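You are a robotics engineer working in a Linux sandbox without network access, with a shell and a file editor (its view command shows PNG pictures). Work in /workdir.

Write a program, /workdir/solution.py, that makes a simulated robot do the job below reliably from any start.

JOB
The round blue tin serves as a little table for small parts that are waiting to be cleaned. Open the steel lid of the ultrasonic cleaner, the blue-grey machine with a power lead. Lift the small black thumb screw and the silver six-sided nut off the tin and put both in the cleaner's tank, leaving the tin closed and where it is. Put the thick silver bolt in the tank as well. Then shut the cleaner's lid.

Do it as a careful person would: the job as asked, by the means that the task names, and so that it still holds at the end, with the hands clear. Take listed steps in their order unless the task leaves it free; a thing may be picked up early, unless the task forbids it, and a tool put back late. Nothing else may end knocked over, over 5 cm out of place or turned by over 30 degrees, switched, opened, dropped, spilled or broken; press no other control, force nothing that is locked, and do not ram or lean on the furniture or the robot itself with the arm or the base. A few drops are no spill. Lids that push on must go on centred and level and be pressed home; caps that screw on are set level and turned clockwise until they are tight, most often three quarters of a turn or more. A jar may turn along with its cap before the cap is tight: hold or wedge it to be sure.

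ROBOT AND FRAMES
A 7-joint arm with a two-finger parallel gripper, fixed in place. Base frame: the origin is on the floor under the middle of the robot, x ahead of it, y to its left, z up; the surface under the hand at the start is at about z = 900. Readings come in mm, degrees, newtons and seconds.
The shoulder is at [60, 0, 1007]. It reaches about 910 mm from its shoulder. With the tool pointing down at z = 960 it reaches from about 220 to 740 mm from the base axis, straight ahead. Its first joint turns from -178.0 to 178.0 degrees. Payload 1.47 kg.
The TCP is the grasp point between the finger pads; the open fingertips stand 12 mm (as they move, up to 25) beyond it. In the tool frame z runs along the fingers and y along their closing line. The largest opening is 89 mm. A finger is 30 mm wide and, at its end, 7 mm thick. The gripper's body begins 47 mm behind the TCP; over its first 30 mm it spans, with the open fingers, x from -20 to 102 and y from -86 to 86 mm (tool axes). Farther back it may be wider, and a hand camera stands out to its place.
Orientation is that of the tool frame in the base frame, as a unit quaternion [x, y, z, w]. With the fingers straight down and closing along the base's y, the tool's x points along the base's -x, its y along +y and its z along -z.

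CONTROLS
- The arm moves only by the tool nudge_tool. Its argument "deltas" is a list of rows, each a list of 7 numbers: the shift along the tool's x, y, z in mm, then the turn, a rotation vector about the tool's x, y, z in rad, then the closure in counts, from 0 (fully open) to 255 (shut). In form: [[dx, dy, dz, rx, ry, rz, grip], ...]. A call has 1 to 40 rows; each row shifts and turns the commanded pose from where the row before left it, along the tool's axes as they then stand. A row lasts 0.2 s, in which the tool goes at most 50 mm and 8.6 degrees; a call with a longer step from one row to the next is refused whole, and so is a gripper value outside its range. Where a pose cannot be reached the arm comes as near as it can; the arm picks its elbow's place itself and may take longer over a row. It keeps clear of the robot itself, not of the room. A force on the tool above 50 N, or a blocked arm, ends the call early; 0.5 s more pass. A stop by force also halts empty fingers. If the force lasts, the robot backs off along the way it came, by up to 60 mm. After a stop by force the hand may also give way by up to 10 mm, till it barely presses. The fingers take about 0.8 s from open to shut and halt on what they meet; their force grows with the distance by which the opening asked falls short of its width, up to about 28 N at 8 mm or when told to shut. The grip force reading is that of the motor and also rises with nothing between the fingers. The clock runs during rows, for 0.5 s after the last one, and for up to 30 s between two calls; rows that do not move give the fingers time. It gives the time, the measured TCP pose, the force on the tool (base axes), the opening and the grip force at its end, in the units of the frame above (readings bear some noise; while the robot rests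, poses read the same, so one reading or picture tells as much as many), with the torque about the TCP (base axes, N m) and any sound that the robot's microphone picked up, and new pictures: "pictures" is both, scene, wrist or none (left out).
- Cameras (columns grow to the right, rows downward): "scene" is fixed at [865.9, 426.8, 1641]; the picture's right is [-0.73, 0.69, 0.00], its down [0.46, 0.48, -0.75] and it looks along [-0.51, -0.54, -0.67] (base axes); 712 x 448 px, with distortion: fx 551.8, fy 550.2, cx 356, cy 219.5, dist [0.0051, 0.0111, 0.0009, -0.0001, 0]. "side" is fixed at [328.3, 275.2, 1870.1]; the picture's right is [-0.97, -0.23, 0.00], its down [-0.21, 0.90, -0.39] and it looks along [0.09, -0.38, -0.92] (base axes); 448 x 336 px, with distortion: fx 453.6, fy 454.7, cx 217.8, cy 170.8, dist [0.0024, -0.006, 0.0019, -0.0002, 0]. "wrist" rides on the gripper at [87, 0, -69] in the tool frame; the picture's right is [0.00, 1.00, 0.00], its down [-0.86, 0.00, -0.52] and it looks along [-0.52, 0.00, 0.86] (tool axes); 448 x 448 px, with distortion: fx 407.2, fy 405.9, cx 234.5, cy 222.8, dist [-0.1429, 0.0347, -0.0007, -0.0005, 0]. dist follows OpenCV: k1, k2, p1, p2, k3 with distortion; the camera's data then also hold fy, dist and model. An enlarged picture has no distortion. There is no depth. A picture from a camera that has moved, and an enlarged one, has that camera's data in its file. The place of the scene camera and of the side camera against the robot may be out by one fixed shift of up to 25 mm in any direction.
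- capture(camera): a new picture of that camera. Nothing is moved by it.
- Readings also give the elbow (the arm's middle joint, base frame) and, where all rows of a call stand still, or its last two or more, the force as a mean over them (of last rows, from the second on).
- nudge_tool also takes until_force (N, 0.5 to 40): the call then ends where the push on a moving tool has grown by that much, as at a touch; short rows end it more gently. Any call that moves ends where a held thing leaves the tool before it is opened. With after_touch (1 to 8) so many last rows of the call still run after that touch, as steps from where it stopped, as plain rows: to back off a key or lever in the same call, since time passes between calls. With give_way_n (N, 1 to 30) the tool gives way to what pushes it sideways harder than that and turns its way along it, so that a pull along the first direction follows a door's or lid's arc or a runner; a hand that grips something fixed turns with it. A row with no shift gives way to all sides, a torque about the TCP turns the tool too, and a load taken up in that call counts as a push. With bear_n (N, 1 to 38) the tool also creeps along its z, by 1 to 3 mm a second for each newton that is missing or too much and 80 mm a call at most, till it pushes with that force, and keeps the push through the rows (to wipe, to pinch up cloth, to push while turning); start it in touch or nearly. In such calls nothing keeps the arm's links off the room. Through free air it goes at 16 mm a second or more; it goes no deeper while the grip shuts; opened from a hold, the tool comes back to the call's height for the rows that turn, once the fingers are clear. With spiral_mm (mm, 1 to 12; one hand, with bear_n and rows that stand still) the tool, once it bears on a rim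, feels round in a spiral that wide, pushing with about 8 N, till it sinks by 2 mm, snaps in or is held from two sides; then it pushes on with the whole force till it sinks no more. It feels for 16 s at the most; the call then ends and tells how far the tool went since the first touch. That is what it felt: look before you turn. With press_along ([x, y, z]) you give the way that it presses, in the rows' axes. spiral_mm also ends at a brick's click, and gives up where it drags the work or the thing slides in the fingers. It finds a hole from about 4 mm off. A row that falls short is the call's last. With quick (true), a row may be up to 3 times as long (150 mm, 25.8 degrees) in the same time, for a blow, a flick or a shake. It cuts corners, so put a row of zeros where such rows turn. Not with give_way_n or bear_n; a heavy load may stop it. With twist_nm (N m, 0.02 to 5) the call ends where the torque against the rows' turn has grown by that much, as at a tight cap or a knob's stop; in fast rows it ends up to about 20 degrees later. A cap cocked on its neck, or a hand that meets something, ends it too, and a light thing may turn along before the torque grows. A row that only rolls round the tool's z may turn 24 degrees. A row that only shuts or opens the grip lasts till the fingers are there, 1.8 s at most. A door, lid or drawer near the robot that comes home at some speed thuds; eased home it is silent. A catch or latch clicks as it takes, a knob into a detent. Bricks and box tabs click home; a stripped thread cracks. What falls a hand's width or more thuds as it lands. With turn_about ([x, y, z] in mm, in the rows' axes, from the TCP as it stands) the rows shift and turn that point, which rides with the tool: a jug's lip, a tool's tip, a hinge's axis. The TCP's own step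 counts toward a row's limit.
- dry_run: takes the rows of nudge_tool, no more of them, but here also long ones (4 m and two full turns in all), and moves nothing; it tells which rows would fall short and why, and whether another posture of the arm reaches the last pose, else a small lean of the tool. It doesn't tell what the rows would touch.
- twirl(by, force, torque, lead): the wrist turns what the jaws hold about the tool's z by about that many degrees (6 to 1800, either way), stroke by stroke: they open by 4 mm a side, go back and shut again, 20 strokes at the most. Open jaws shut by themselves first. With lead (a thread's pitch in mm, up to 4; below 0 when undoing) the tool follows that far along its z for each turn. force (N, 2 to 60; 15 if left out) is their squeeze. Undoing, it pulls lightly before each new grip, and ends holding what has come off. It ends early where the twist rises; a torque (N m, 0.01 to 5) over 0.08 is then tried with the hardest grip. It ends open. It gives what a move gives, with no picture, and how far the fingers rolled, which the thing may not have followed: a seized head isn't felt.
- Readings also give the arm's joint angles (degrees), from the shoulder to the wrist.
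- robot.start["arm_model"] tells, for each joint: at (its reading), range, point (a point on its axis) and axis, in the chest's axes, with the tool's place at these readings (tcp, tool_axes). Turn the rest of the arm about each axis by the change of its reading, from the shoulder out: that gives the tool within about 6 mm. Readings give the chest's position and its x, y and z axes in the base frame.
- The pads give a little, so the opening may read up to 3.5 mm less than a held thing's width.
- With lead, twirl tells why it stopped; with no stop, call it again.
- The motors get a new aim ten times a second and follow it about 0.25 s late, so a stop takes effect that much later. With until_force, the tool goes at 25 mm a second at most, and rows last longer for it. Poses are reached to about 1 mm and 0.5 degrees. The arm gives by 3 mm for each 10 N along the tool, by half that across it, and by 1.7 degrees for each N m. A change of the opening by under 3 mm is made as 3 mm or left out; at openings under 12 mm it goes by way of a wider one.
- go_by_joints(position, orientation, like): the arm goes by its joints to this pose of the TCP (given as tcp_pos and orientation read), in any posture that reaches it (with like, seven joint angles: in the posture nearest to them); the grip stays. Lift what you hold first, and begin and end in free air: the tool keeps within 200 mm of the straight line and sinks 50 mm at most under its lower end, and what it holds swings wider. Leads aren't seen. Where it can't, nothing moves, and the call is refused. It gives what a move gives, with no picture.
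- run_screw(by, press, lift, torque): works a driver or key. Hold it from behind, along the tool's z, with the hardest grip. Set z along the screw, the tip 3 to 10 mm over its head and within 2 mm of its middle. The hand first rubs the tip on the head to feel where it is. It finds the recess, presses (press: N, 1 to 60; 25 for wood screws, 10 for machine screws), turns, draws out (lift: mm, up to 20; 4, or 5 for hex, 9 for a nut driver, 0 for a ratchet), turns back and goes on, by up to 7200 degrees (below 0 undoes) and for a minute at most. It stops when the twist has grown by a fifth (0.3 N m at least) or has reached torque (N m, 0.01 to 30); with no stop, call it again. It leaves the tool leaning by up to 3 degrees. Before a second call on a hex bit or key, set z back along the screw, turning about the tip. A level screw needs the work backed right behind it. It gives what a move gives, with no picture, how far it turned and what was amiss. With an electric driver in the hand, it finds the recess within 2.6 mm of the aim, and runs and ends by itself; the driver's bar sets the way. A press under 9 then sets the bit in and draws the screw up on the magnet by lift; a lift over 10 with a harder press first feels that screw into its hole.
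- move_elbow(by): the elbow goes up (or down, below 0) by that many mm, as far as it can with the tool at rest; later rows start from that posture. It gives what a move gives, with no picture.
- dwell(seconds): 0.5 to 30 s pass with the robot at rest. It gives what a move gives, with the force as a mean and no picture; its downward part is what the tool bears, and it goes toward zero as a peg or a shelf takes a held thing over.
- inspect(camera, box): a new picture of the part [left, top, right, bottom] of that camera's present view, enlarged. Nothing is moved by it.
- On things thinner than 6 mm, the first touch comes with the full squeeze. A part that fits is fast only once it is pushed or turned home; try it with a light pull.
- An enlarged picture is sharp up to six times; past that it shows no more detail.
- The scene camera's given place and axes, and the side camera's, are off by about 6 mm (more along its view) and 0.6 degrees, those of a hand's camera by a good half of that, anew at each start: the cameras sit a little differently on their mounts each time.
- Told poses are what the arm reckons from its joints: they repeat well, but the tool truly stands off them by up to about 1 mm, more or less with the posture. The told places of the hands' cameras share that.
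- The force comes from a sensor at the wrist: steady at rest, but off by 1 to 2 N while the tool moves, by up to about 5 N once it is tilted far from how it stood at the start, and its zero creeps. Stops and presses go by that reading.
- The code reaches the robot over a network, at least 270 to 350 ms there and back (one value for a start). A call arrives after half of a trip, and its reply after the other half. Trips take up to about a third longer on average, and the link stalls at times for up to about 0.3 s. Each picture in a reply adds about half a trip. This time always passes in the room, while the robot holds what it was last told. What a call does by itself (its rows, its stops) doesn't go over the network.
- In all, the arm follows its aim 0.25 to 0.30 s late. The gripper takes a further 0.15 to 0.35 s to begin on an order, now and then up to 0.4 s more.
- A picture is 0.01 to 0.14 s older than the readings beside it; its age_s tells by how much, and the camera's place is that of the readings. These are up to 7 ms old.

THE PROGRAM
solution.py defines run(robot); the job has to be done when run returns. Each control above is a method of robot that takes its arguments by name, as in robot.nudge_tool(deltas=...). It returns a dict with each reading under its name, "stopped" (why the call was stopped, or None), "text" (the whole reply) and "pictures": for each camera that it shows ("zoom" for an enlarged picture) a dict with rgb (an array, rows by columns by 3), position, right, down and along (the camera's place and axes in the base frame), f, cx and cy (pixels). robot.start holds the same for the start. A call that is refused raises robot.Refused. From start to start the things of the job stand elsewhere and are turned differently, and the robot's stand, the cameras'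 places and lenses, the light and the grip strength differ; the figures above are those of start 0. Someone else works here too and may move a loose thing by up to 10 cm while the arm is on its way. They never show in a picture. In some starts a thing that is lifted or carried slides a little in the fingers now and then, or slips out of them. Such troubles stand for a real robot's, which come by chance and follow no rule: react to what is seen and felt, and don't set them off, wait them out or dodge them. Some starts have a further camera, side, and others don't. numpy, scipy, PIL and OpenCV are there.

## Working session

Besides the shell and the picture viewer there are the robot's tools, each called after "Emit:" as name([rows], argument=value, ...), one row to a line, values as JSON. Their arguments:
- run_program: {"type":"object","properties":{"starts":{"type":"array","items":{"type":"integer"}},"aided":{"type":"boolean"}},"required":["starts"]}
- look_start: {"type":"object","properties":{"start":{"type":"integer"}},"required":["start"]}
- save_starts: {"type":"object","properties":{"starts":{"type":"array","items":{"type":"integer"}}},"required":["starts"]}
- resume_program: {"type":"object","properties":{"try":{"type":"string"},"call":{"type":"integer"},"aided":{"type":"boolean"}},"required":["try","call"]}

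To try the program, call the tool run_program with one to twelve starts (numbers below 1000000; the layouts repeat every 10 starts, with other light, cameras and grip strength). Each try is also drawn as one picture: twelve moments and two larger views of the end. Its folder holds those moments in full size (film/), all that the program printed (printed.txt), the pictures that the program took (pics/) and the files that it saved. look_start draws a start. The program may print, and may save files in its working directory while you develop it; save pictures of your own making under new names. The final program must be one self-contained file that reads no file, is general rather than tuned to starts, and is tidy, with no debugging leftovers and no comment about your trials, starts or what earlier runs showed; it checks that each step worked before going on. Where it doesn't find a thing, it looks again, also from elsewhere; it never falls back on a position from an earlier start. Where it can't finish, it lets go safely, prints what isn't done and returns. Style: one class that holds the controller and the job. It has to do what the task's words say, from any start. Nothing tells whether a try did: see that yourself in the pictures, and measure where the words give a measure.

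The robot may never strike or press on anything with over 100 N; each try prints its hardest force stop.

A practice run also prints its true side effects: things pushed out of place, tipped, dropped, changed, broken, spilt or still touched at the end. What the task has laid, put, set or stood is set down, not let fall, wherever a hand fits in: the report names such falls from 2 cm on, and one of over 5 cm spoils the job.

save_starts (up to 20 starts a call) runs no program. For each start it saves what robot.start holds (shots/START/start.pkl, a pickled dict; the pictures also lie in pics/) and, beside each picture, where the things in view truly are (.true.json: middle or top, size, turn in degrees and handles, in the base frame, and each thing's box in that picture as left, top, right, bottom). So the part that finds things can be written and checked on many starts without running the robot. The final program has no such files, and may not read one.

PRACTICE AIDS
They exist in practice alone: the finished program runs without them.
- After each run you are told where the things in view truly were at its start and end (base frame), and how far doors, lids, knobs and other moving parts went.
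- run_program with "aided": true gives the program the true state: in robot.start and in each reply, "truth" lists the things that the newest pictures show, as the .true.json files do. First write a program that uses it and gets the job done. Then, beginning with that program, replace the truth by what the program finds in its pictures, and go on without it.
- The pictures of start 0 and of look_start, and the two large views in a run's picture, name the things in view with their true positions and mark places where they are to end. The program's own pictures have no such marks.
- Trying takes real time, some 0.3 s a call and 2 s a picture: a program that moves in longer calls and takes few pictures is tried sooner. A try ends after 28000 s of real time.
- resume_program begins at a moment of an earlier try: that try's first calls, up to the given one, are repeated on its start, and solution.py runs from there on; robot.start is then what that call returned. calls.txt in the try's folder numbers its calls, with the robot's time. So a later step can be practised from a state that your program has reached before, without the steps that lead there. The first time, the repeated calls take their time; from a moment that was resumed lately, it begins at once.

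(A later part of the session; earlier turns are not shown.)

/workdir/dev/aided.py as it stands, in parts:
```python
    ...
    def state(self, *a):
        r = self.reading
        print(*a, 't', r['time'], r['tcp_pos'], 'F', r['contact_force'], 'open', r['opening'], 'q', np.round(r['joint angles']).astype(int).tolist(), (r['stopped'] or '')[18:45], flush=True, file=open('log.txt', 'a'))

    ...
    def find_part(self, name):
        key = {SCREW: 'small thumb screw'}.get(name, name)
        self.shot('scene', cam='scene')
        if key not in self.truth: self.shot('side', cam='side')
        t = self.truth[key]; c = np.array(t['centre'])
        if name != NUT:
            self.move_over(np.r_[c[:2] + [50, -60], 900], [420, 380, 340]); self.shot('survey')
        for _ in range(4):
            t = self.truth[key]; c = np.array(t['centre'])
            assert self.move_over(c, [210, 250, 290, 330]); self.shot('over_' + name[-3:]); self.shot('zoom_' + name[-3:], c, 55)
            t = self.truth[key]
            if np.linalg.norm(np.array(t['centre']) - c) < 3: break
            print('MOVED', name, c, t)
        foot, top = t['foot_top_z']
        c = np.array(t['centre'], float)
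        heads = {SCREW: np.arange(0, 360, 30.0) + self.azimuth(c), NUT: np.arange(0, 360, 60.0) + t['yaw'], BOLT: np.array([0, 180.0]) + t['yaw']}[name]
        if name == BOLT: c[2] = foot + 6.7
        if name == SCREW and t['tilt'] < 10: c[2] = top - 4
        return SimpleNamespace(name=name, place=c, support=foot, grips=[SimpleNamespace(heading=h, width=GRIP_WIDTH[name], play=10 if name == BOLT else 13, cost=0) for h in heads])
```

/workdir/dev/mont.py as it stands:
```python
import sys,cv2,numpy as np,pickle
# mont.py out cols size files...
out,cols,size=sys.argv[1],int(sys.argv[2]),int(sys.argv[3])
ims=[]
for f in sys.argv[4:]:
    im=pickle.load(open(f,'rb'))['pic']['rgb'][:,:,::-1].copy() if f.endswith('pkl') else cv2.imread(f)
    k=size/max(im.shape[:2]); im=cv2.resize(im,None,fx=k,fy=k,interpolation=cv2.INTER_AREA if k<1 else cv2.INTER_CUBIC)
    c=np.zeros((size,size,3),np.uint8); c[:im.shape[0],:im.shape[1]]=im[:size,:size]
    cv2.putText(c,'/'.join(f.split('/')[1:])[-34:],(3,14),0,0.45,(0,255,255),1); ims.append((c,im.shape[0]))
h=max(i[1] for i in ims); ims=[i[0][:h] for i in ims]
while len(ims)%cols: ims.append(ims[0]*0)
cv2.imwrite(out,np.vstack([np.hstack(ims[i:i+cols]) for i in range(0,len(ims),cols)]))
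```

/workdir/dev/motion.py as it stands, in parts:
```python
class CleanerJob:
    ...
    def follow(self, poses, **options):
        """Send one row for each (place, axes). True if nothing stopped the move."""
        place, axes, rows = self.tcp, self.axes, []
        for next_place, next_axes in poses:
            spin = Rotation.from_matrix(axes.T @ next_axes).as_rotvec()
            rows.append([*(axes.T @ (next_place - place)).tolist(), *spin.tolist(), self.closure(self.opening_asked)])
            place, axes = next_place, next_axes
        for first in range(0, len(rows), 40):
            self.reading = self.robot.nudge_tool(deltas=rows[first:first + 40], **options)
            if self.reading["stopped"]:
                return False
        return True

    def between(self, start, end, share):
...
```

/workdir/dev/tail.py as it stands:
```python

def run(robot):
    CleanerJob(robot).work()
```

View /tmp/m.png

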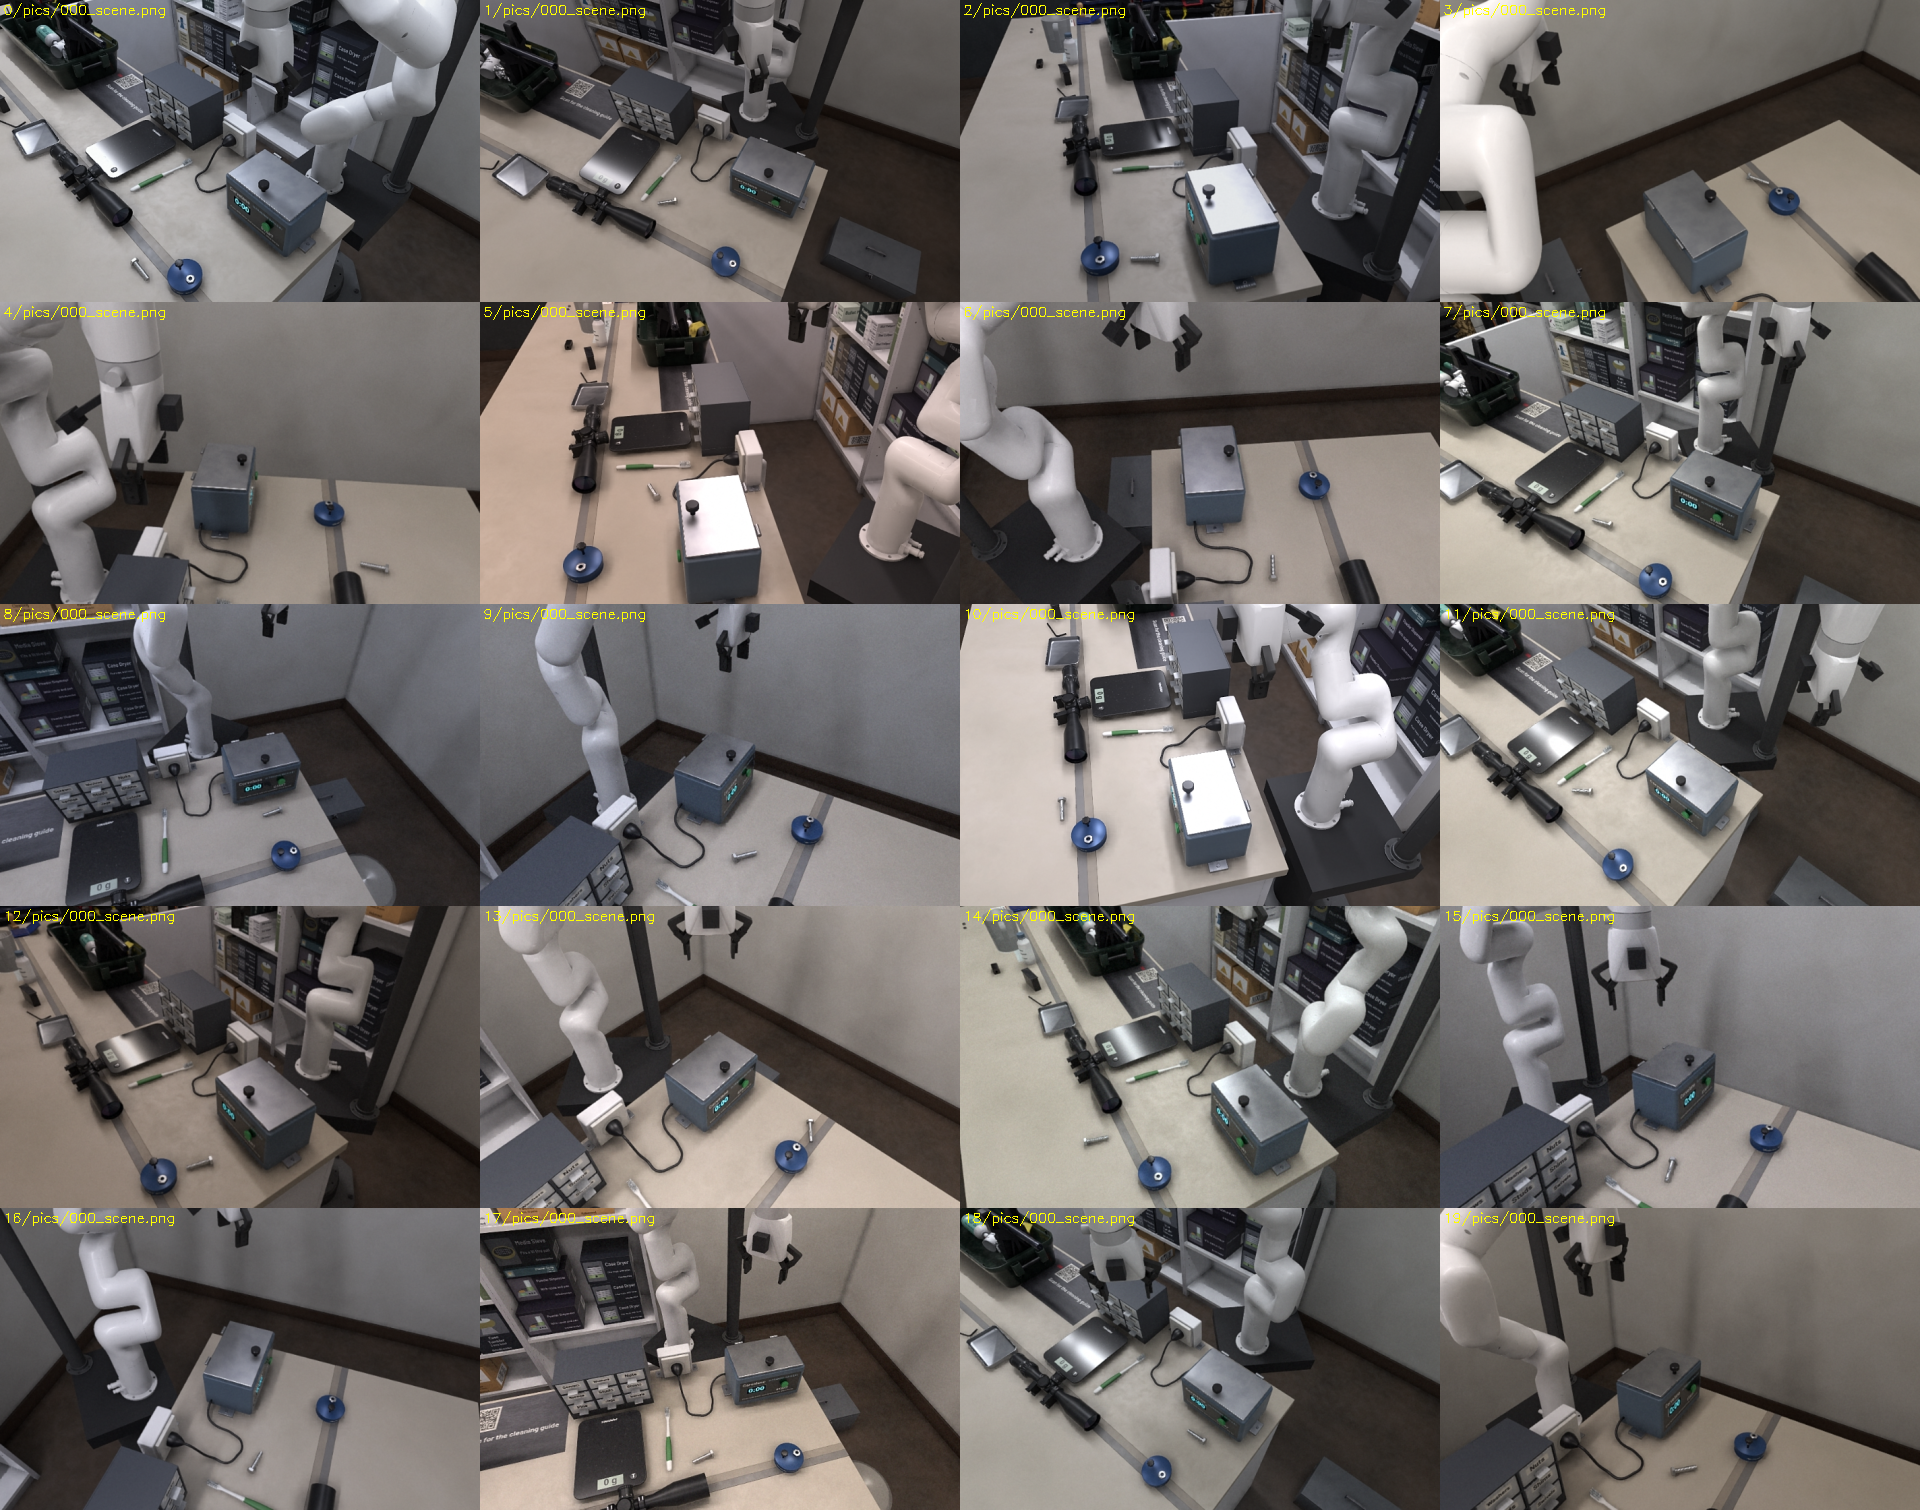

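View /tmp/m2.png

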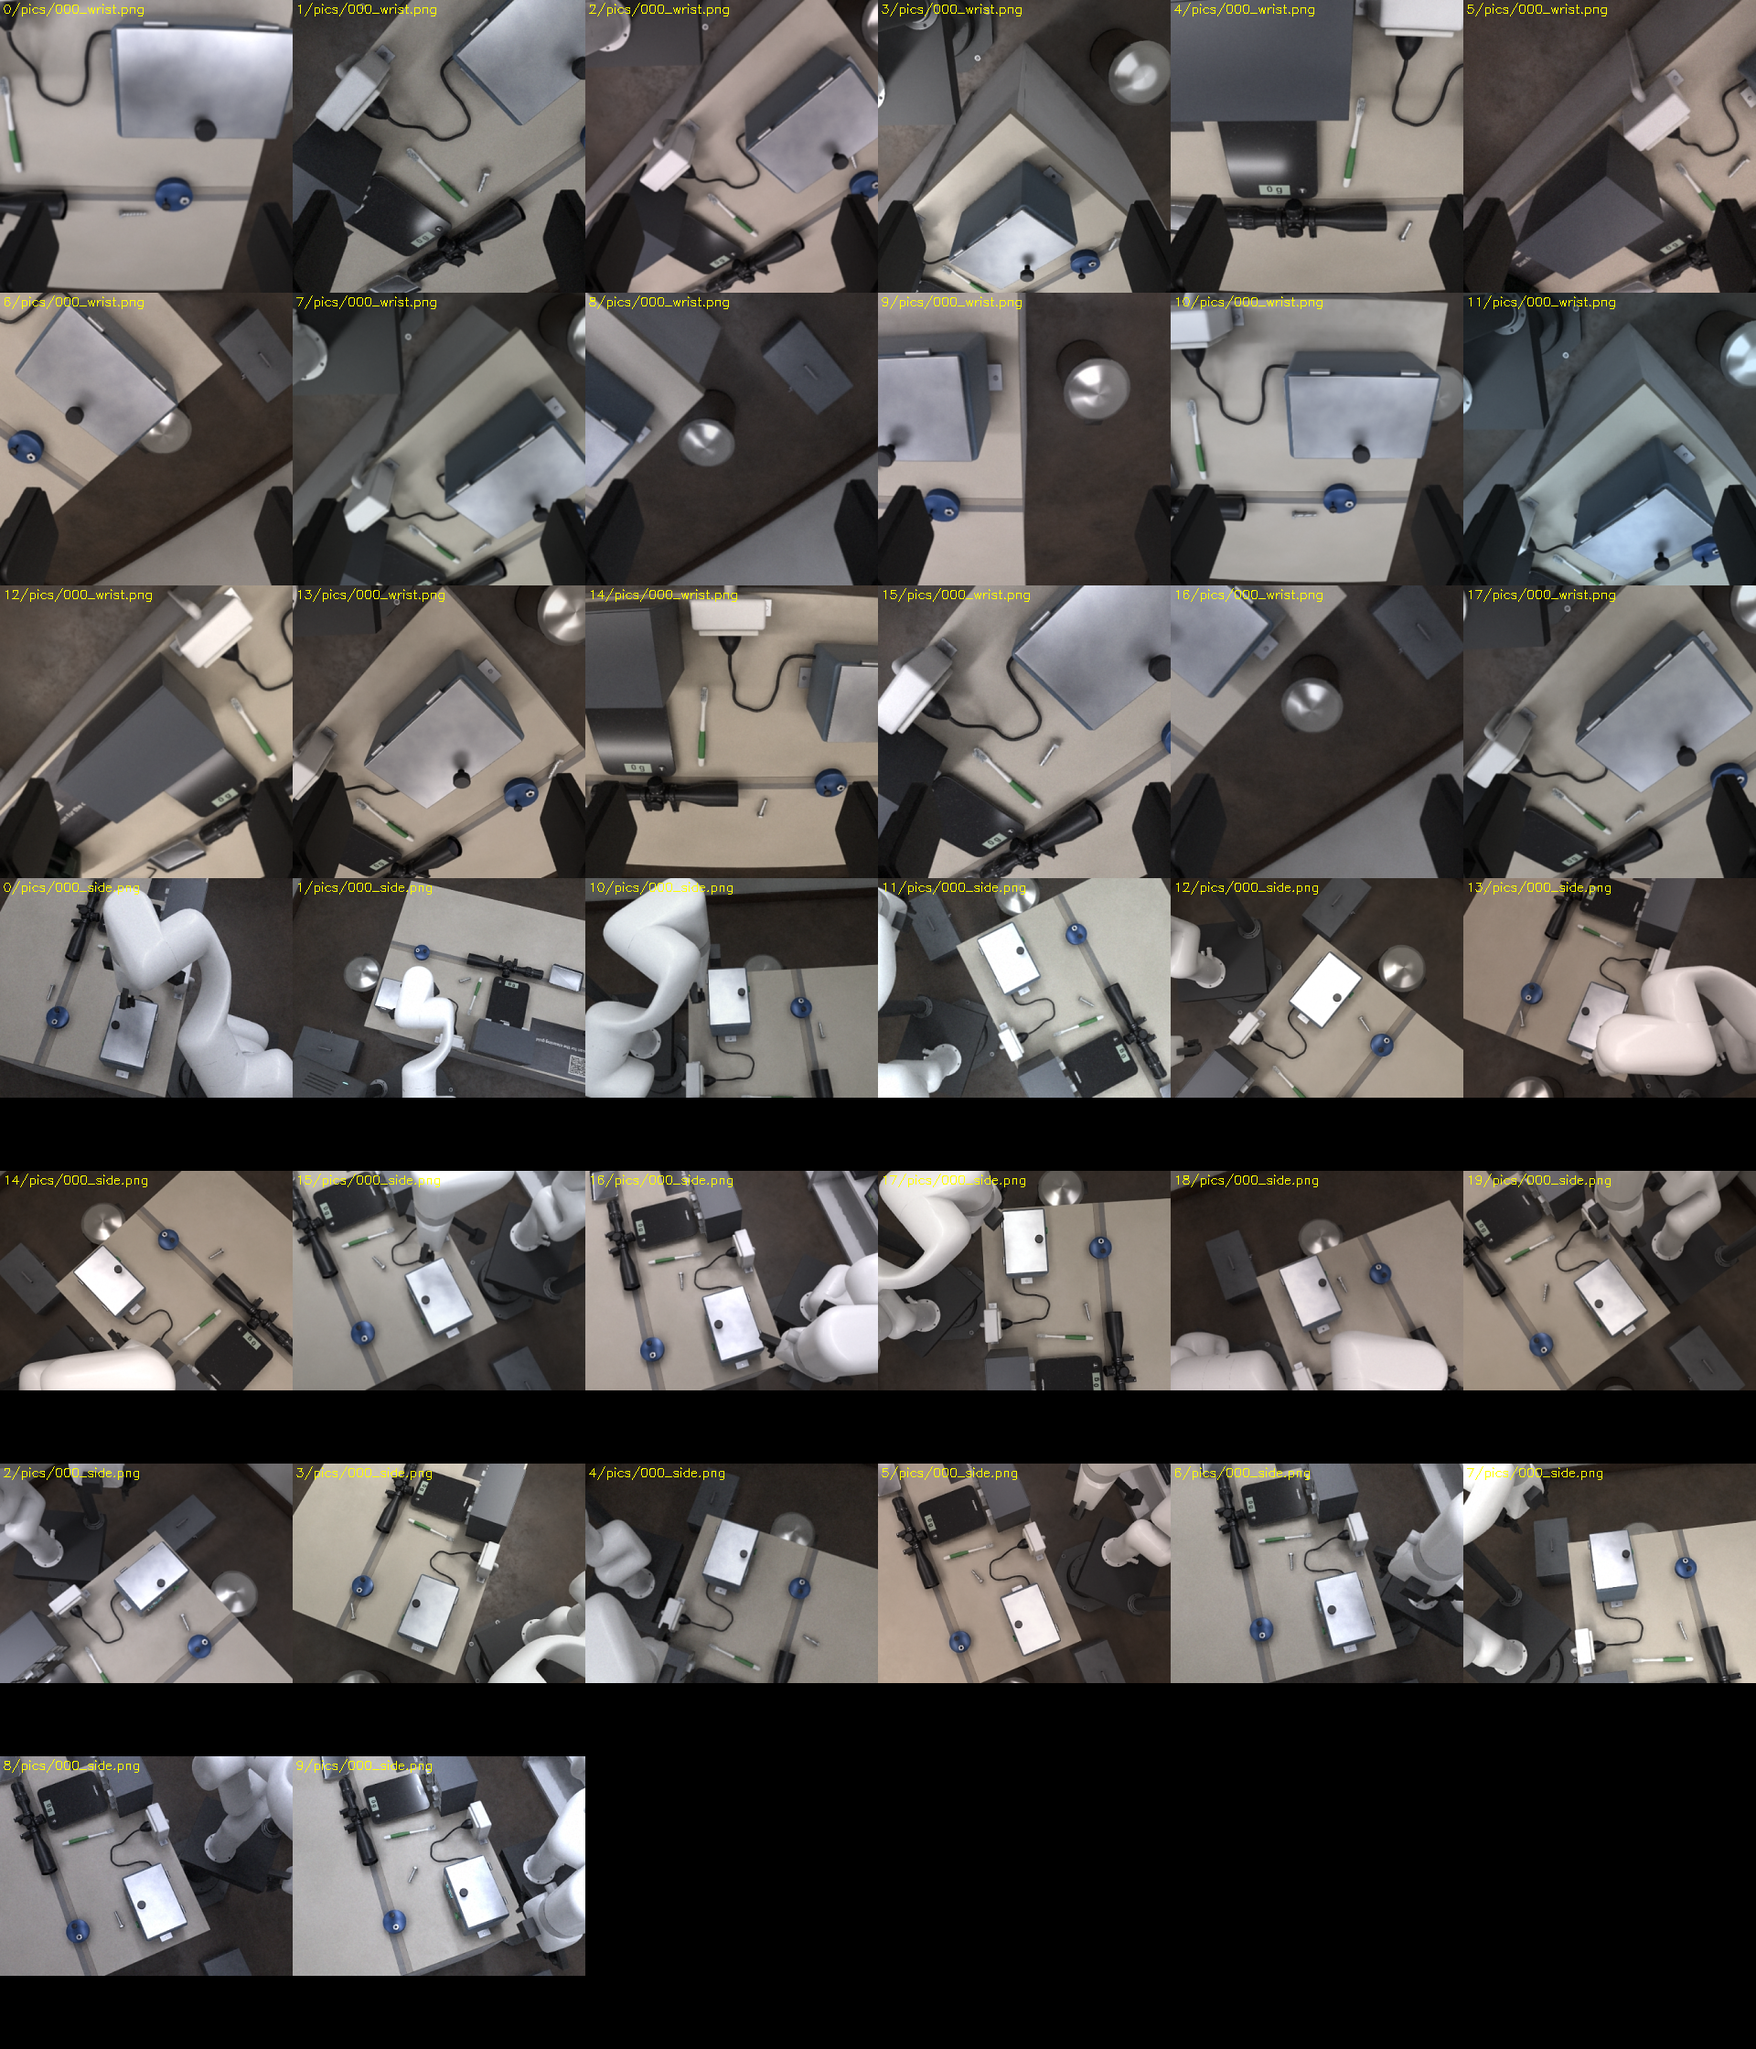

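```bash
cd /workdir && python dev/mont.py /tmp/m.png 6 300 $(for s in 007_start0 007_start1 007_start18 007_start2 007_start3 007_start7; do ls runs/$s/*knob0.pkl runs/$s/*knob3.pkl runs/$s/*zoom_rew.pkl runs/$s/*zoom_nut.pkl runs/$s/*zoom_olt.pkl; ls runs/$s/*tank.pkl | tail -1; done)
```

```text
(no output)
```

View /tmp/m.png

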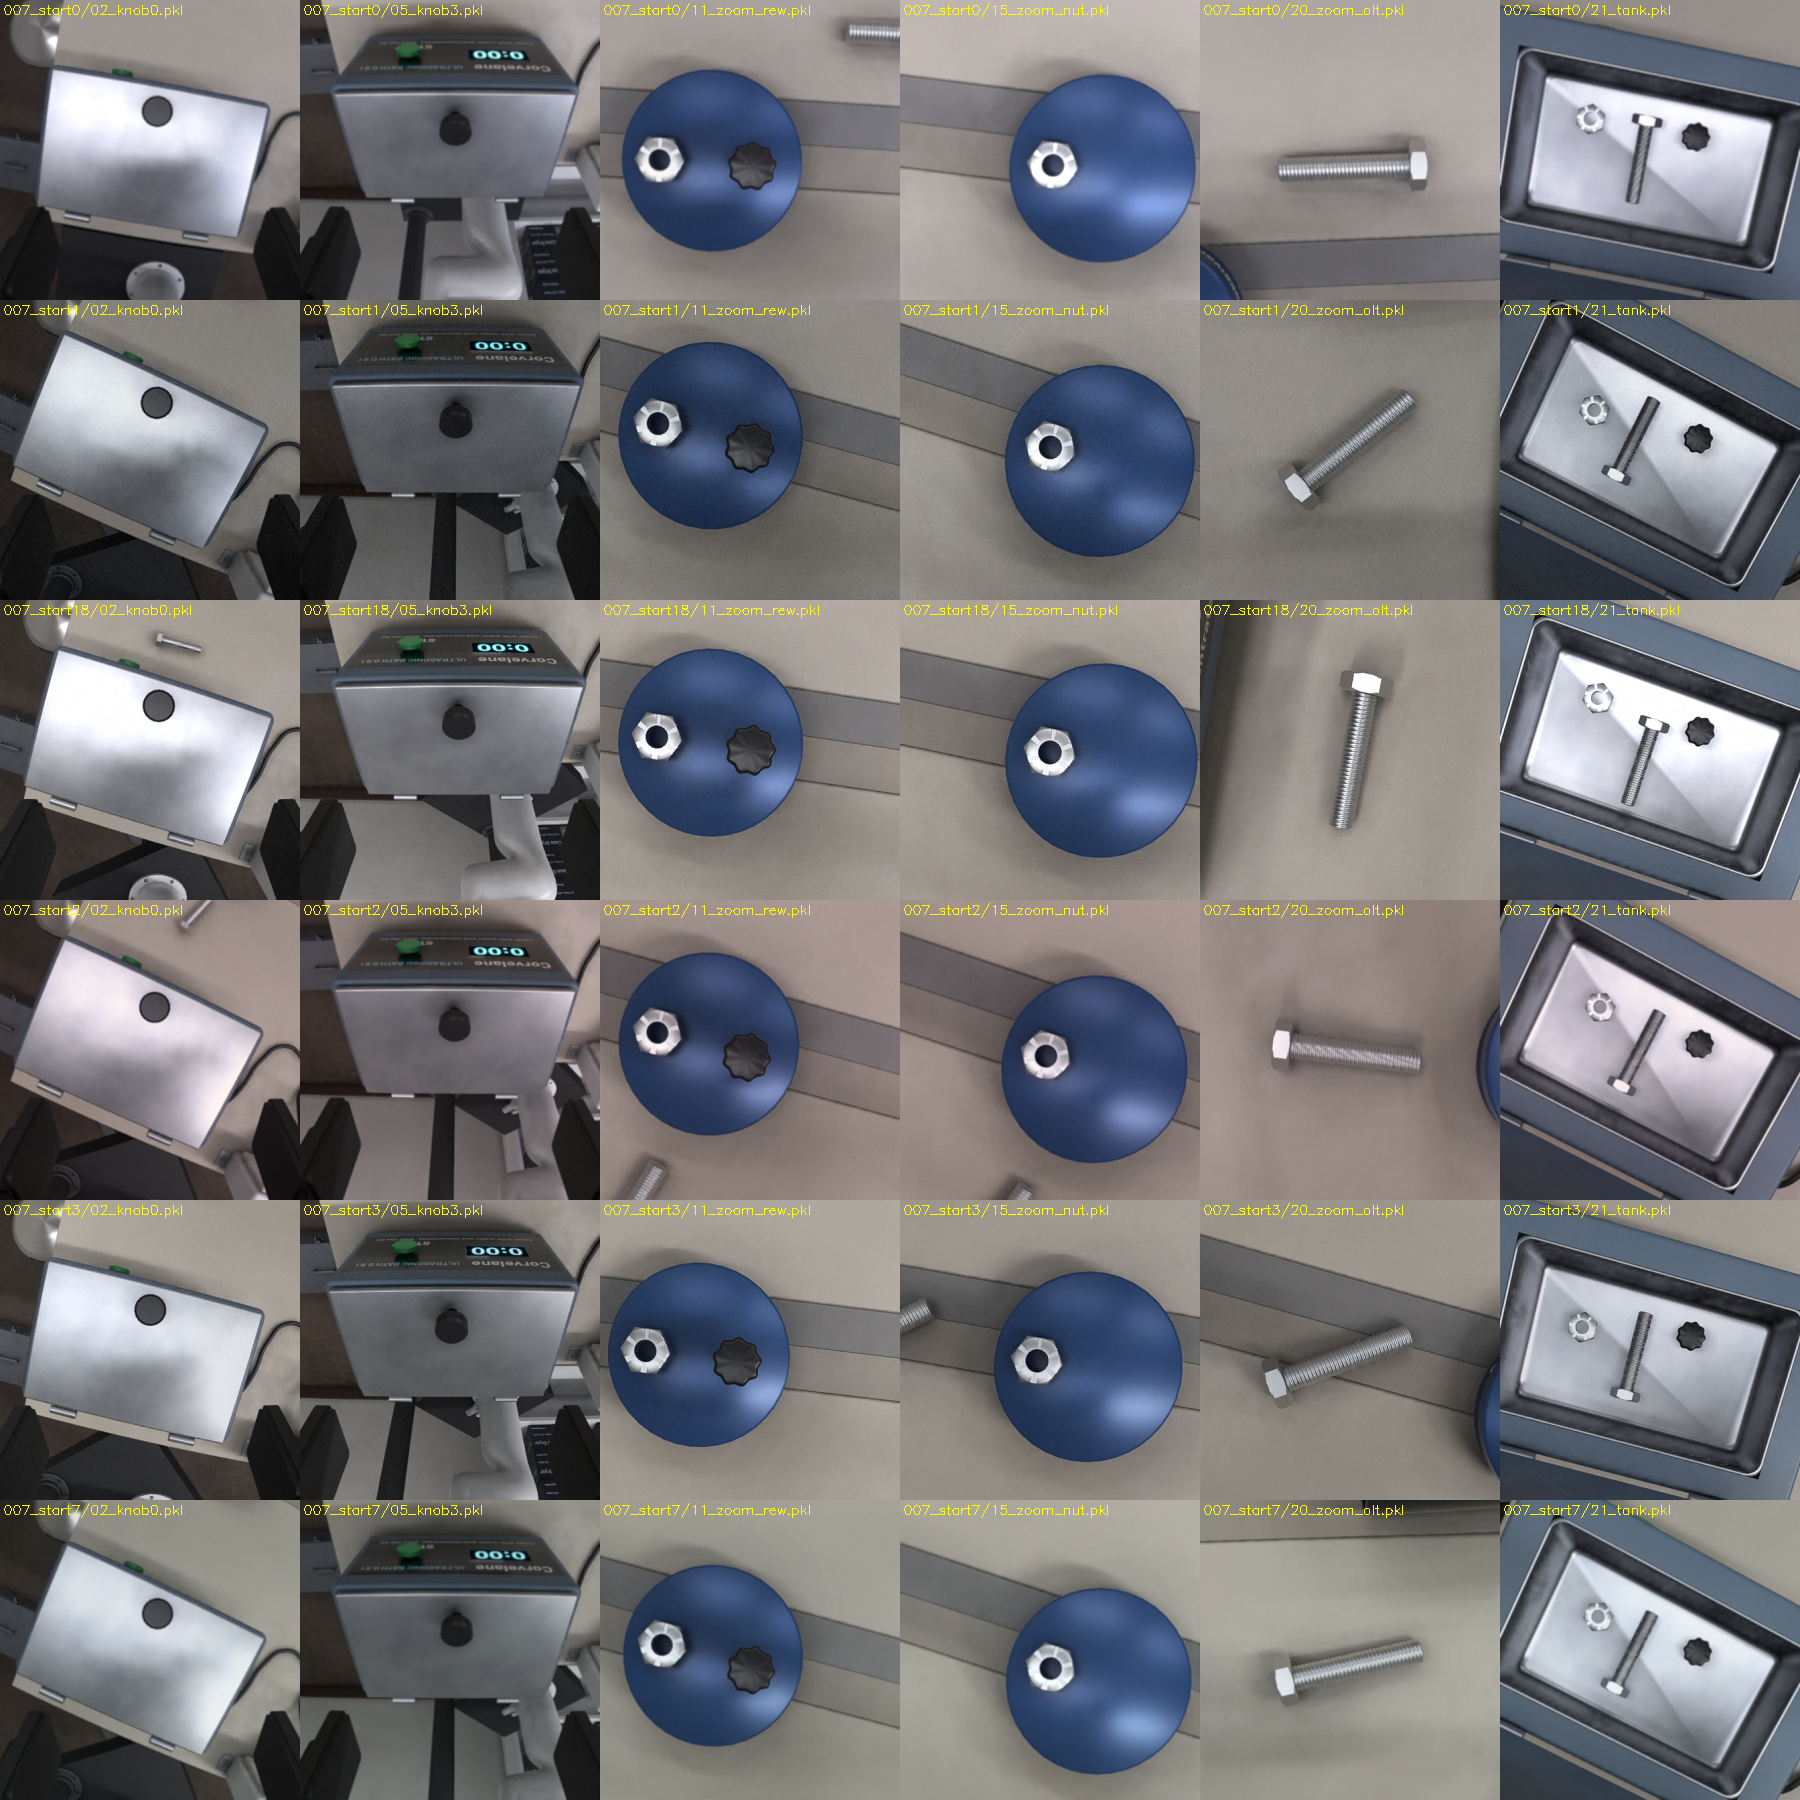

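```bash
cd /workdir && python - <<'E'
s=open('dev/aided.py').read()
s=s.replace("        foot, top = t['foot_top_z']\n","        foot, top = t['foot_top_z']\n        foot = 923.0 if t['centre'][2] > 920 else 900.0\n")
open('dev/aided.py','w').write(s)
s=open('dev/motion.py').read()
s=s.replace("""            if self.reading["stopped"]:
                return False""","""            if self.reading["stopped"]:
                if 'force' not in self.reading["stopped"]: self.state('STOP', self.reading["text"][:900].replace('\\n', ' | '))
                return False""")
open('dev/motion_dbg.py','w').write(s)
E
cat dev/head.py dev/motion_dbg.py dev/job.py dev/aided.py dev/tail.py > solution.py
```

```text
(no output)
```

Emit:
run_program(starts=[4,9,14], aided=true)

```text
start 4: the program ran to its end; ended at 251 s after 124 calls; force stops 0; side effects: none; picture: runs/008_start4/film.png
truly, at the start (base frame, mm): cleaner lid middle [396.0, 165.0, 1030.0], turned to -0.0 degrees (shut 0.0, open 100.0); small thumb screw middle [650.0, 135.0, 936.0], turned 90.0 degrees; nut middle [650.0, 170.0, 927.0], turned 90.0 degrees; bolt middle [736.0, -4.0, 909.0], turned 166.0 degrees; paste wax tin middle [650.0, 150.0, 910.0], turned 90.0 degrees; nuts drawer middle [325.0, -205.0, 1027.0], slid to 0.0 (shut 0.0, open 85.0); shims drawer middle [325.0, -205.0, 982.0], slid to 0.0 (shut 0.0, open 85.0); studs drawer middle [325.0, -280.0, 982.0], slid to 0.0 (shut 0.0, open 85.0); small parts cabinet middle [321.0, -280.0, 979.0], turned 90.0 degrees; swivels drawer middle [325.0, -205.0, 937.0], slid to 0.0 (shut 0.0, open 85.0); cleaner plug middle [313.0, -80.0, 952.0], turned 90.0 degrees; jags drawer middle [325.0, -280.0, 937.0], slid to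 0.0 (shut 0.0, open 85.0); cleaner lead middle [403.0, -27.0, 914.0]; nylon cleaning brush middle [510.0, -140.0, 908.0], turned 174.0 degrees; kitchen scale middle [515.0, -290.0, 909.0], turned 90.0 degrees; kitchen scale tare button middle [601.0, -235.0, 919.0], slid to -0.0 (shut 0.0, open 2.0)
truly, at the end (base frame, mm): cleaner lid middle [318.0, 165.0, 1097.0], turned to 98.1 degrees (shut 0.0, open 100.0); small thumb screw middle [376.0, 149.0, 974.0], turned 108.0 degrees; cleaner tank middle [395.0, 165.0, 992.0], turned 90.0 degrees; nut middle [415.0, 211.0, 965.0], turned 60.0 degrees; bolt middle [726.0, 13.0, 907.0], turned 172.0 degrees; paste wax tin middle [650.0, 150.0, 910.0], turned 90.0 degrees; cleaner start key middle [466.0, 207.0, 972.0], slid to -0.0 (shut 0.0, open 3.0); cleaner plug middle [313.0, -80.0, 952.0], turned 90.0 degrees; cleaner lead middle [403.0, -27.0, 914.0]; nuts drawer middle [325.0, -205.0, 1027.0], slid to 0.0 (shut 0.0, open 85.0); shims drawer middle [325.0, -205.0, 982.0], slid to 0.0 (shut 0.0, open 85.0); wax tin lid middle [650.0, 150.0, 919.0], turned 90.0 degrees; swivels drawer middle [325.0, -205.0, 937.0], slid to 0.0 (shut 0.0, open 85.0)
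truly, parts that move: cleaner lid turns from 0 (shut) to 100 (open) degrees: -0 at the start, -0 to 99.1 on the way, 98.1 at the end; nuts drawer slides from 0 (shut) to 85 (open) mm: 0 at the start, 0 to 0 on the way, 0 at the end; shims drawer slides from 0 (shut) to 85 (open) mm: 0 at the start, 0 to 0 on the way, 0 at the end; studs drawer slides from 0 (shut) to 85 (open) mm: 0 at the start, 0 to 0 on the way, 0 at the end; swivels drawer slides from 0 (shut) to 85 (open) mm: 0 at the start, 0 to 0 on the way, 0 at the end; jags drawer slides from 0 (shut) to 85 (open) mm: 0 at the start, 0 to 0 on the way, 0 at the end; kitchen scale tare button slides from 0 (shut) to 2 (open) mm: -0 at the start, -0 to -0 on the way, -0 at the end; cleaner start key slides from 0 (shut) to 3 (open) mm: -0 at the start, -0 to -0 on the way, -0 at the end
lid 97.0 99.1
Stopped: the bolt did not get into the tank. Not done: put the bolt in the tank, shut the lid.

start 9: the program ran to its end; ended at 203 s after 89 calls; force stops 0; side effects: none; picture: runs/008_start9/film.png
truly, at the start (base frame, mm): cleaner lid middle [396.0, 65.0, 1030.0], turned to -0.0 degrees (shut 0.0, open 100.0); small thumb screw middle [650.0, 35.0, 936.0], turned 90.0 degrees; nut middle [650.0, 70.0, 927.0], turned 90.0 degrees; bolt middle [550.0, -84.0, 909.0], turned 47.0 degrees; paste wax tin middle [650.0, 50.0, 910.0], turned 90.0 degrees; cleaner start key middle [466.0, 107.0, 972.0], slid to -0.0 (shut 0.0, open 3.0)
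truly, at the end (base frame, mm): cleaner lid middle [396.0, 65.0, 1030.0], turned to -0.0 degrees (shut 0.0, open 100.0); small thumb screw middle [416.0, 41.0, 974.0], turned 90.0 degrees; cleaner tank middle [395.0, 65.0, 992.0], turned 90.0 degrees; nut middle [416.0, 106.0, 965.0], turned 62.0 degrees; bolt middle [395.0, 70.0, 970.0], turned -1.0 degrees; paste wax tin middle [650.0, 50.0, 910.0], turned 90.0 degrees; cleaner start key middle [466.0, 107.0, 972.0], slid to -0.0 (shut 0.0, open 3.0); cleaner lead middle [403.0, -127.0, 914.0]; cleaner plug middle [313.0, -180.0, 952.0], turned 90.0 degrees; wax tin lid middle [650.0, 50.0, 919.0], turned 90.0 degrees; nuts drawer middle [325.0, -305.0, 1027.0], slid to 0.0 (shut 0.0, open 85.0)
truly, parts that move: cleaner lid turns from 0 (shut) to 100 (open) degrees: -0 at the start, -0 to 98.8 on the way, -0 at the end; cleaner start key slides from 0 (shut) to 3 (open) mm: -0 at the start, -0 to -0 on the way, -0 at the end; nuts drawer slides from 0 (shut) to 85 (open) mm: 0 at the start, 0 to 0 on the way, 0 at the end; shims drawer slides from 0 (shut) to 85 (open) mm: 0 at the start, 0 to 0 on the way, 0 at the end; swivels drawer slides from 0 (shut) to 85 (open) mm: 0 at the start, 0 to 0 on the way, 0 at the end; washers drawer slides from 0 (shut) to 85 (open) mm: 0 at the start, 0 to 0 on the way, 0 at the end; studs drawer slides from 0 (shut) to 85 (open) mm: 0 at the start, 0 to 0 on the way, 0 at the end; kitchen scale tare button slides from 0 (shut) to 2 (open) mm: -0 at the start, -0 to -0 on the way, -0 at the end
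lid 97.0 98.8
lid 0.0 -0.0

start 14: the program ran to its end; ended at 202 s after 89 calls; force stops 0; side effects: none; picture: runs/008_start14/film.png
truly, at the start (base frame, mm): cleaner lid middle [396.0, 165.0, 1030.0], turned to -0.0 degrees (shut 0.0, open 100.0); small thumb screw middle [650.0, 134.0, 936.0], turned 90.0 degrees; nut middle [650.0, 170.0, 927.0], turned 90.0 degrees; bolt middle [736.0, -4.0, 909.0], turned 166.0 degrees; paste wax tin middle [650.0, 150.0, 910.0], turned 90.0 degrees; nuts drawer middle [325.0, -205.0, 1027.0], slid to 0.0 (shut 0.0, open 85.0); washers drawer middle [325.0, -280.0, 1027.0], slid to 0.0 (shut 0.0, open 85.0); shims drawer middle [325.0, -205.0, 982.0], slid to 0.0 (shut 0.0, open 85.0); cleaner plug middle [313.0, -80.0, 952.0], turned 90.0 degrees; studs drawer middle [325.0, -280.0, 982.0], slid to 0.0 (shut 0.0, open 85.0); swivels drawer middle [325.0, -205.0, 937.0], slid to 0.0 (shut 0.0, open 85.0); screws drawer middle [325.0, -355.0, 1027.0], slid to 0.0 (shut 0.0, open 85.0); cleaner lead middle [404.0, -27.0, 914.0]; small parts cabinet middle [321.0, -280.0, 979.0], turned 90.0 degrees; jags drawer middle [325.0, -280.0, 937.0], slid to 0.0 (shut 0.0, open 85.0); springs drawer middle [325.0, -355.0, 982.0], slid to 0.0 (shut 0.0, open 85.0)
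truly, at the end (base frame, mm): cleaner lid middle [396.0, 165.0, 1030.0], turned to -0.0 degrees (shut 0.0, open 100.0); small thumb screw middle [416.0, 142.0, 974.0], turned 75.0 degrees; cleaner tank middle [395.0, 165.0, 992.0], turned 90.0 degrees; nut middle [415.0, 206.0, 965.0], turned 60.0 degrees; bolt middle [395.0, 172.0, 970.0], turned 180.0 degrees; paste wax tin middle [650.0, 150.0, 910.0], turned 90.0 degrees; cleaner start key middle [467.0, 207.0, 972.0], slid to -0.0 (shut 0.0, open 3.0); cleaner lead middle [404.0, -27.0, 914.0]; cleaner plug middle [313.0, -80.0, 952.0], turned 90.0 degrees; wax tin lid middle [650.0, 150.0, 919.0], turned 90.0 degrees; nuts drawer middle [325.0, -205.0, 1027.0], slid to 0.0 (shut 0.0, open 85.0)
truly, parts that move: cleaner lid turns from 0 (shut) to 100 (open) degrees: -0 at the start, -0 to 99.6 on the way, -0 at the end; nuts drawer slides from 0 (shut) to 85 (open) mm: 0 at the start, 0 to 0 on the way, 0 at the end; washers drawer slides from 0 (shut) to 85 (open) mm: 0 at the start, 0 to 0 on the way, 0 at the end; shims drawer slides from 0 (shut) to 85 (open) mm: 0 at the start, 0 to 0 on the way, 0 at the end; studs drawer slides from 0 (shut) to 85 (open) mm: 0 at the start, 0 to 0 on the way, 0 at the end; swivels drawer slides from 0 (shut) to 85 (open) mm: 0 at the start, 0 to 0 on the way, 0 at the end; screws drawer slides from 0 (shut) to 85 (open) mm: 0 at the start, 0 to 0 on the way, 0 at the end; jags drawer slides from 0 (shut) to 85 (open) mm: 0 at the start, 0 to 0 on the way, 0 at the end
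lid 97.0 99.6
lid 0.0 -0.0
```

```bash
cd /workdir && tail -n +8 runs/008_start4/log.txt | cut -c1-330; echo; grep -h STOP runs/008_start9/log.txt runs/008_start14/log.txt | cut -c1-400;  tail -n +8 runs/008_start9/log.txt | cut -c1-230; python dev/mont.py /tmp/m.png 4 400 runs/008_start4/*zoom_olt.pkl  runs/008_start4/12_tank.pkl runs/008_start4/film/04*.png
```

```text
grip t 104.3 [650.2, 169.9, 948.6] F [0.1, -0.2, -0.5] open 15.8 q [22, 30, -7, 80, 4, 71, -16] 
place ('nut', 20, 42) touch 8.82358709262121 t 116.5 [414.8, 200.2, 993.6] F [0.7, 0.3, 0.9] open 15.8 q [24, -18, -3, 134, 19, 59, 13] the force on the tool chang
in tank? nut [20. 46.  4.] 0 t 123.5 [347.3, 141.9, 1214.3] F [0.4, -0.2, -0.3] open 88.9 q [26, -42, 0, 118, 0, 82, 0] 
pick bolt [736.  -4. 907.] z [ 0.07 -0.02 -1.  ] hd -14 touch 3.1145516373425153 t 142.7 [734.8, -7.5, 929.1] F [0.5, 0.2, 0.0] open 20.5 q [10, 42, -16, 66, 11, 70, 8] the force on the tool chang
grip t 145.3 [735.0, -6.1, 932.0] F [0.1, -0.3, 1.0] open 8.3 q [10, 42, -16, 65, 10, 70, 9] 
STOP time: 147.4 | tcp_pos: [735.0, 0.4, 984.5] | orientation: [0.992, -0.119, 0.036, 0.003] | contact_force: [0.1, -0.2, -0.4] | wrist_torque: [0.03, 0.02, 0.0] | opening: 0.0 | grasp_force: 20.7 | joint angles: [8.8, 42.1, -15.8, 56.0, 10.1, 79.1, 9.4] | elbow: [293.0, 21.9, 1190.8] | joints allow a turn about the tool's z of:
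in tank? bolt [ 331. -152.  -54.] 60 t 152.8 [346.6, 141.3, 1214.4] F [0.1, 0.0, 0.2] open 88.9 q [28, -42, -1, 118, -1, 82, 1] 
STOP time: 166.4 | tcp_pos: [721.5, 14.9, 990.7] | orientation: [0.998, -0.061, 0.015, 0.0] | contact_force: [0.2, -0.2, -0.4] | wrist_torque: [0.03, 0.03, 0.0] | opening: 20.2 | grasp_force: 0.0 | joint angles: [10.7, 41.4, -17.5, 55.8, 11.5, 82.6, 3.3] | elbow: [290.1, 27.7, 1193.9] | joints allow a turn about the tool's z of:
in tank? bolt [ 331. -152.  -54.] 60 t 171.7 [346.6, 140.8, 1215.4] F [0.2, -0.2, -0.4] open 88.9 q [30, -42, -2, 119, -2, 82, 2] 
STOP time: 185.8 | tcp_pos: [719.7, 14.9, 1003.7] | orientation: [0.998, -0.062, 0.017, -0.002] | contact_force: [0.5, -0.1, -0.6] | wrist_torque: [0.02, 0.08, 0.0] | opening: 20.5 | grasp_force: 0.1 | joint angles: [11.0, 41.0, -18.5, 54.5, 12.3, 84.2, 3.1] | elbow: [288.8, 27.9, 1195.1] | joints allow a turn about the tool's z
in tank? bolt [ 331. -152.  -54.] 60 t 191.4 [346.1, 140.7, 1214.5] F [-0.1, -0.1, -0.4] open 88.9 q [31, -42, -2, 119, -3, 82, 2] 
STOP time: 205.8 | tcp_pos: [717.6, 12.3, 1000.4] | orientation: [0.998, -0.061, 0.017, 0.0] | contact_force: [0.3, -0.1, -0.5] | wrist_torque: [0.02, 0.05, 0.0] | opening: 20.5 | grasp_force: 0.0 | joint angles: [11.7, 40.2, -19.5, 56.4, 12.5, 83.2, 2.6] | elbow: [286.0, 28.9, 1199.0] | joints allow a turn about the tool's z of
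in tank? bolt [ 331. -152.  -54.] 60 t 210.8 [346.3, 141.4, 1215.5] F [0.1, -0.2, -0.4] open 88.9 q [32, -42, -3, 118, -3, 82, 3] 
STOP time: 225.2 | tcp_pos: [716.8, 11.7, 1000.6] | orientation: [0.998, -0.064, 0.015, -0.004] | contact_force: [0.4, -0.2, -0.7] | wrist_torque: [0.04, 0.07, 0.01] | opening: 20.2 | grasp_force: 0.3 | joint angles: [12.3, 40.2, -20.8, 56.8, 13.8, 83.3, 2.2] | elbow: [284.9, 29.8, 1199.1] | joints allow a turn about the tool's 
in tank? bolt [ 331. -152.  -54.] 60 t 230.2 [345.4, 141.1, 1213.8] F [0.0, 0.2, -0.2] open 88.9 q [33, -43, -3, 119, -4, 82, 4] 
STOP time: 244.7 | tcp_pos: [717.3, 14.0, 1003.6] | orientation: [0.998, -0.061, 0.018, -0.002] | contact_force: [0.3, -0.1, -0.2] | wrist_torque: [0.03, 0.06, 0.0] | opening: 20.9 | grasp_force: 0.1 | joint angles: [12.8, 40.4, -21.4, 56.0, 14.1, 83.7, 2.0] | elbow: [285.9, 31.0, 1198.1] | joints allow a turn about the tool's z
in tank? bolt [ 331. -152.  -54.] 60 t 250.0 [346.2, 141.2, 1214.5] F [0.1, 0.3, -0.2] open 88.9 q [34, -42, -4, 119, -4, 82, 4] 

grip t 110.2 [649.8, 69.5, 949.2] F [-0.2, -0.2, 0.3] open 16.0 q [6, 25, 1, 87, -1, 68, -23] 
place ('nut', 20, 42) touch 8.923587092621233 t 122.9 [415.0, 98.9, 993.7] F [-0.8, 1.0, 1.2] open 16.0 q [4, -23, 1, 137, 20, 65, -3] the force on the tool chang
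in tank? nut [21. 41.  4.] 0 t 130.3 [341.5, 55.0, 1213.8] F [0.1, -0.6, 0.7] open 88.8 q [3, -48, 3, 121, 4, 85, -4] 
pick bolt [550. -84. 907.] z [ 0.  0. -1.] hd 47 touch 0.2999999999999545 t 151.1 [550.1, -83.6, 925.3] F [-0.2, -0.1, 0.5] open 20.4 q [-6, 7, -4, 115, 1, 57, -57] the force on the tool chang
grip t 154.2 [550.6, -83.5, 926.3] F [0.0, 0.1, 0.1] open 9.6 q [-6, 7, -4, 115, 1, 57, -58] 
place ('bolt', 0, 6) touch 3.1000000000000227 t 168.2 [395.6, 70.6, 989.1] F [0.0, -0.3, 0.7] open 9.6 q [0, -26, 11, 138, 5, 68, 7] the force on the tool chang
in tank? bolt [0. 5. 9.] 0 t 174.6 [340.4, 55.0, 1213.6] F [0.1, -0.5, 0.7] open 88.4 q [3, -48, 4, 121, 5, 85, -5] 
arc t 193.6 [435.5, 65.4, 1067.4] F [-11.5, 1.9, -0.1] open 24.1 q [-3, -10, 11, 109, 3, 91, 7] 
```

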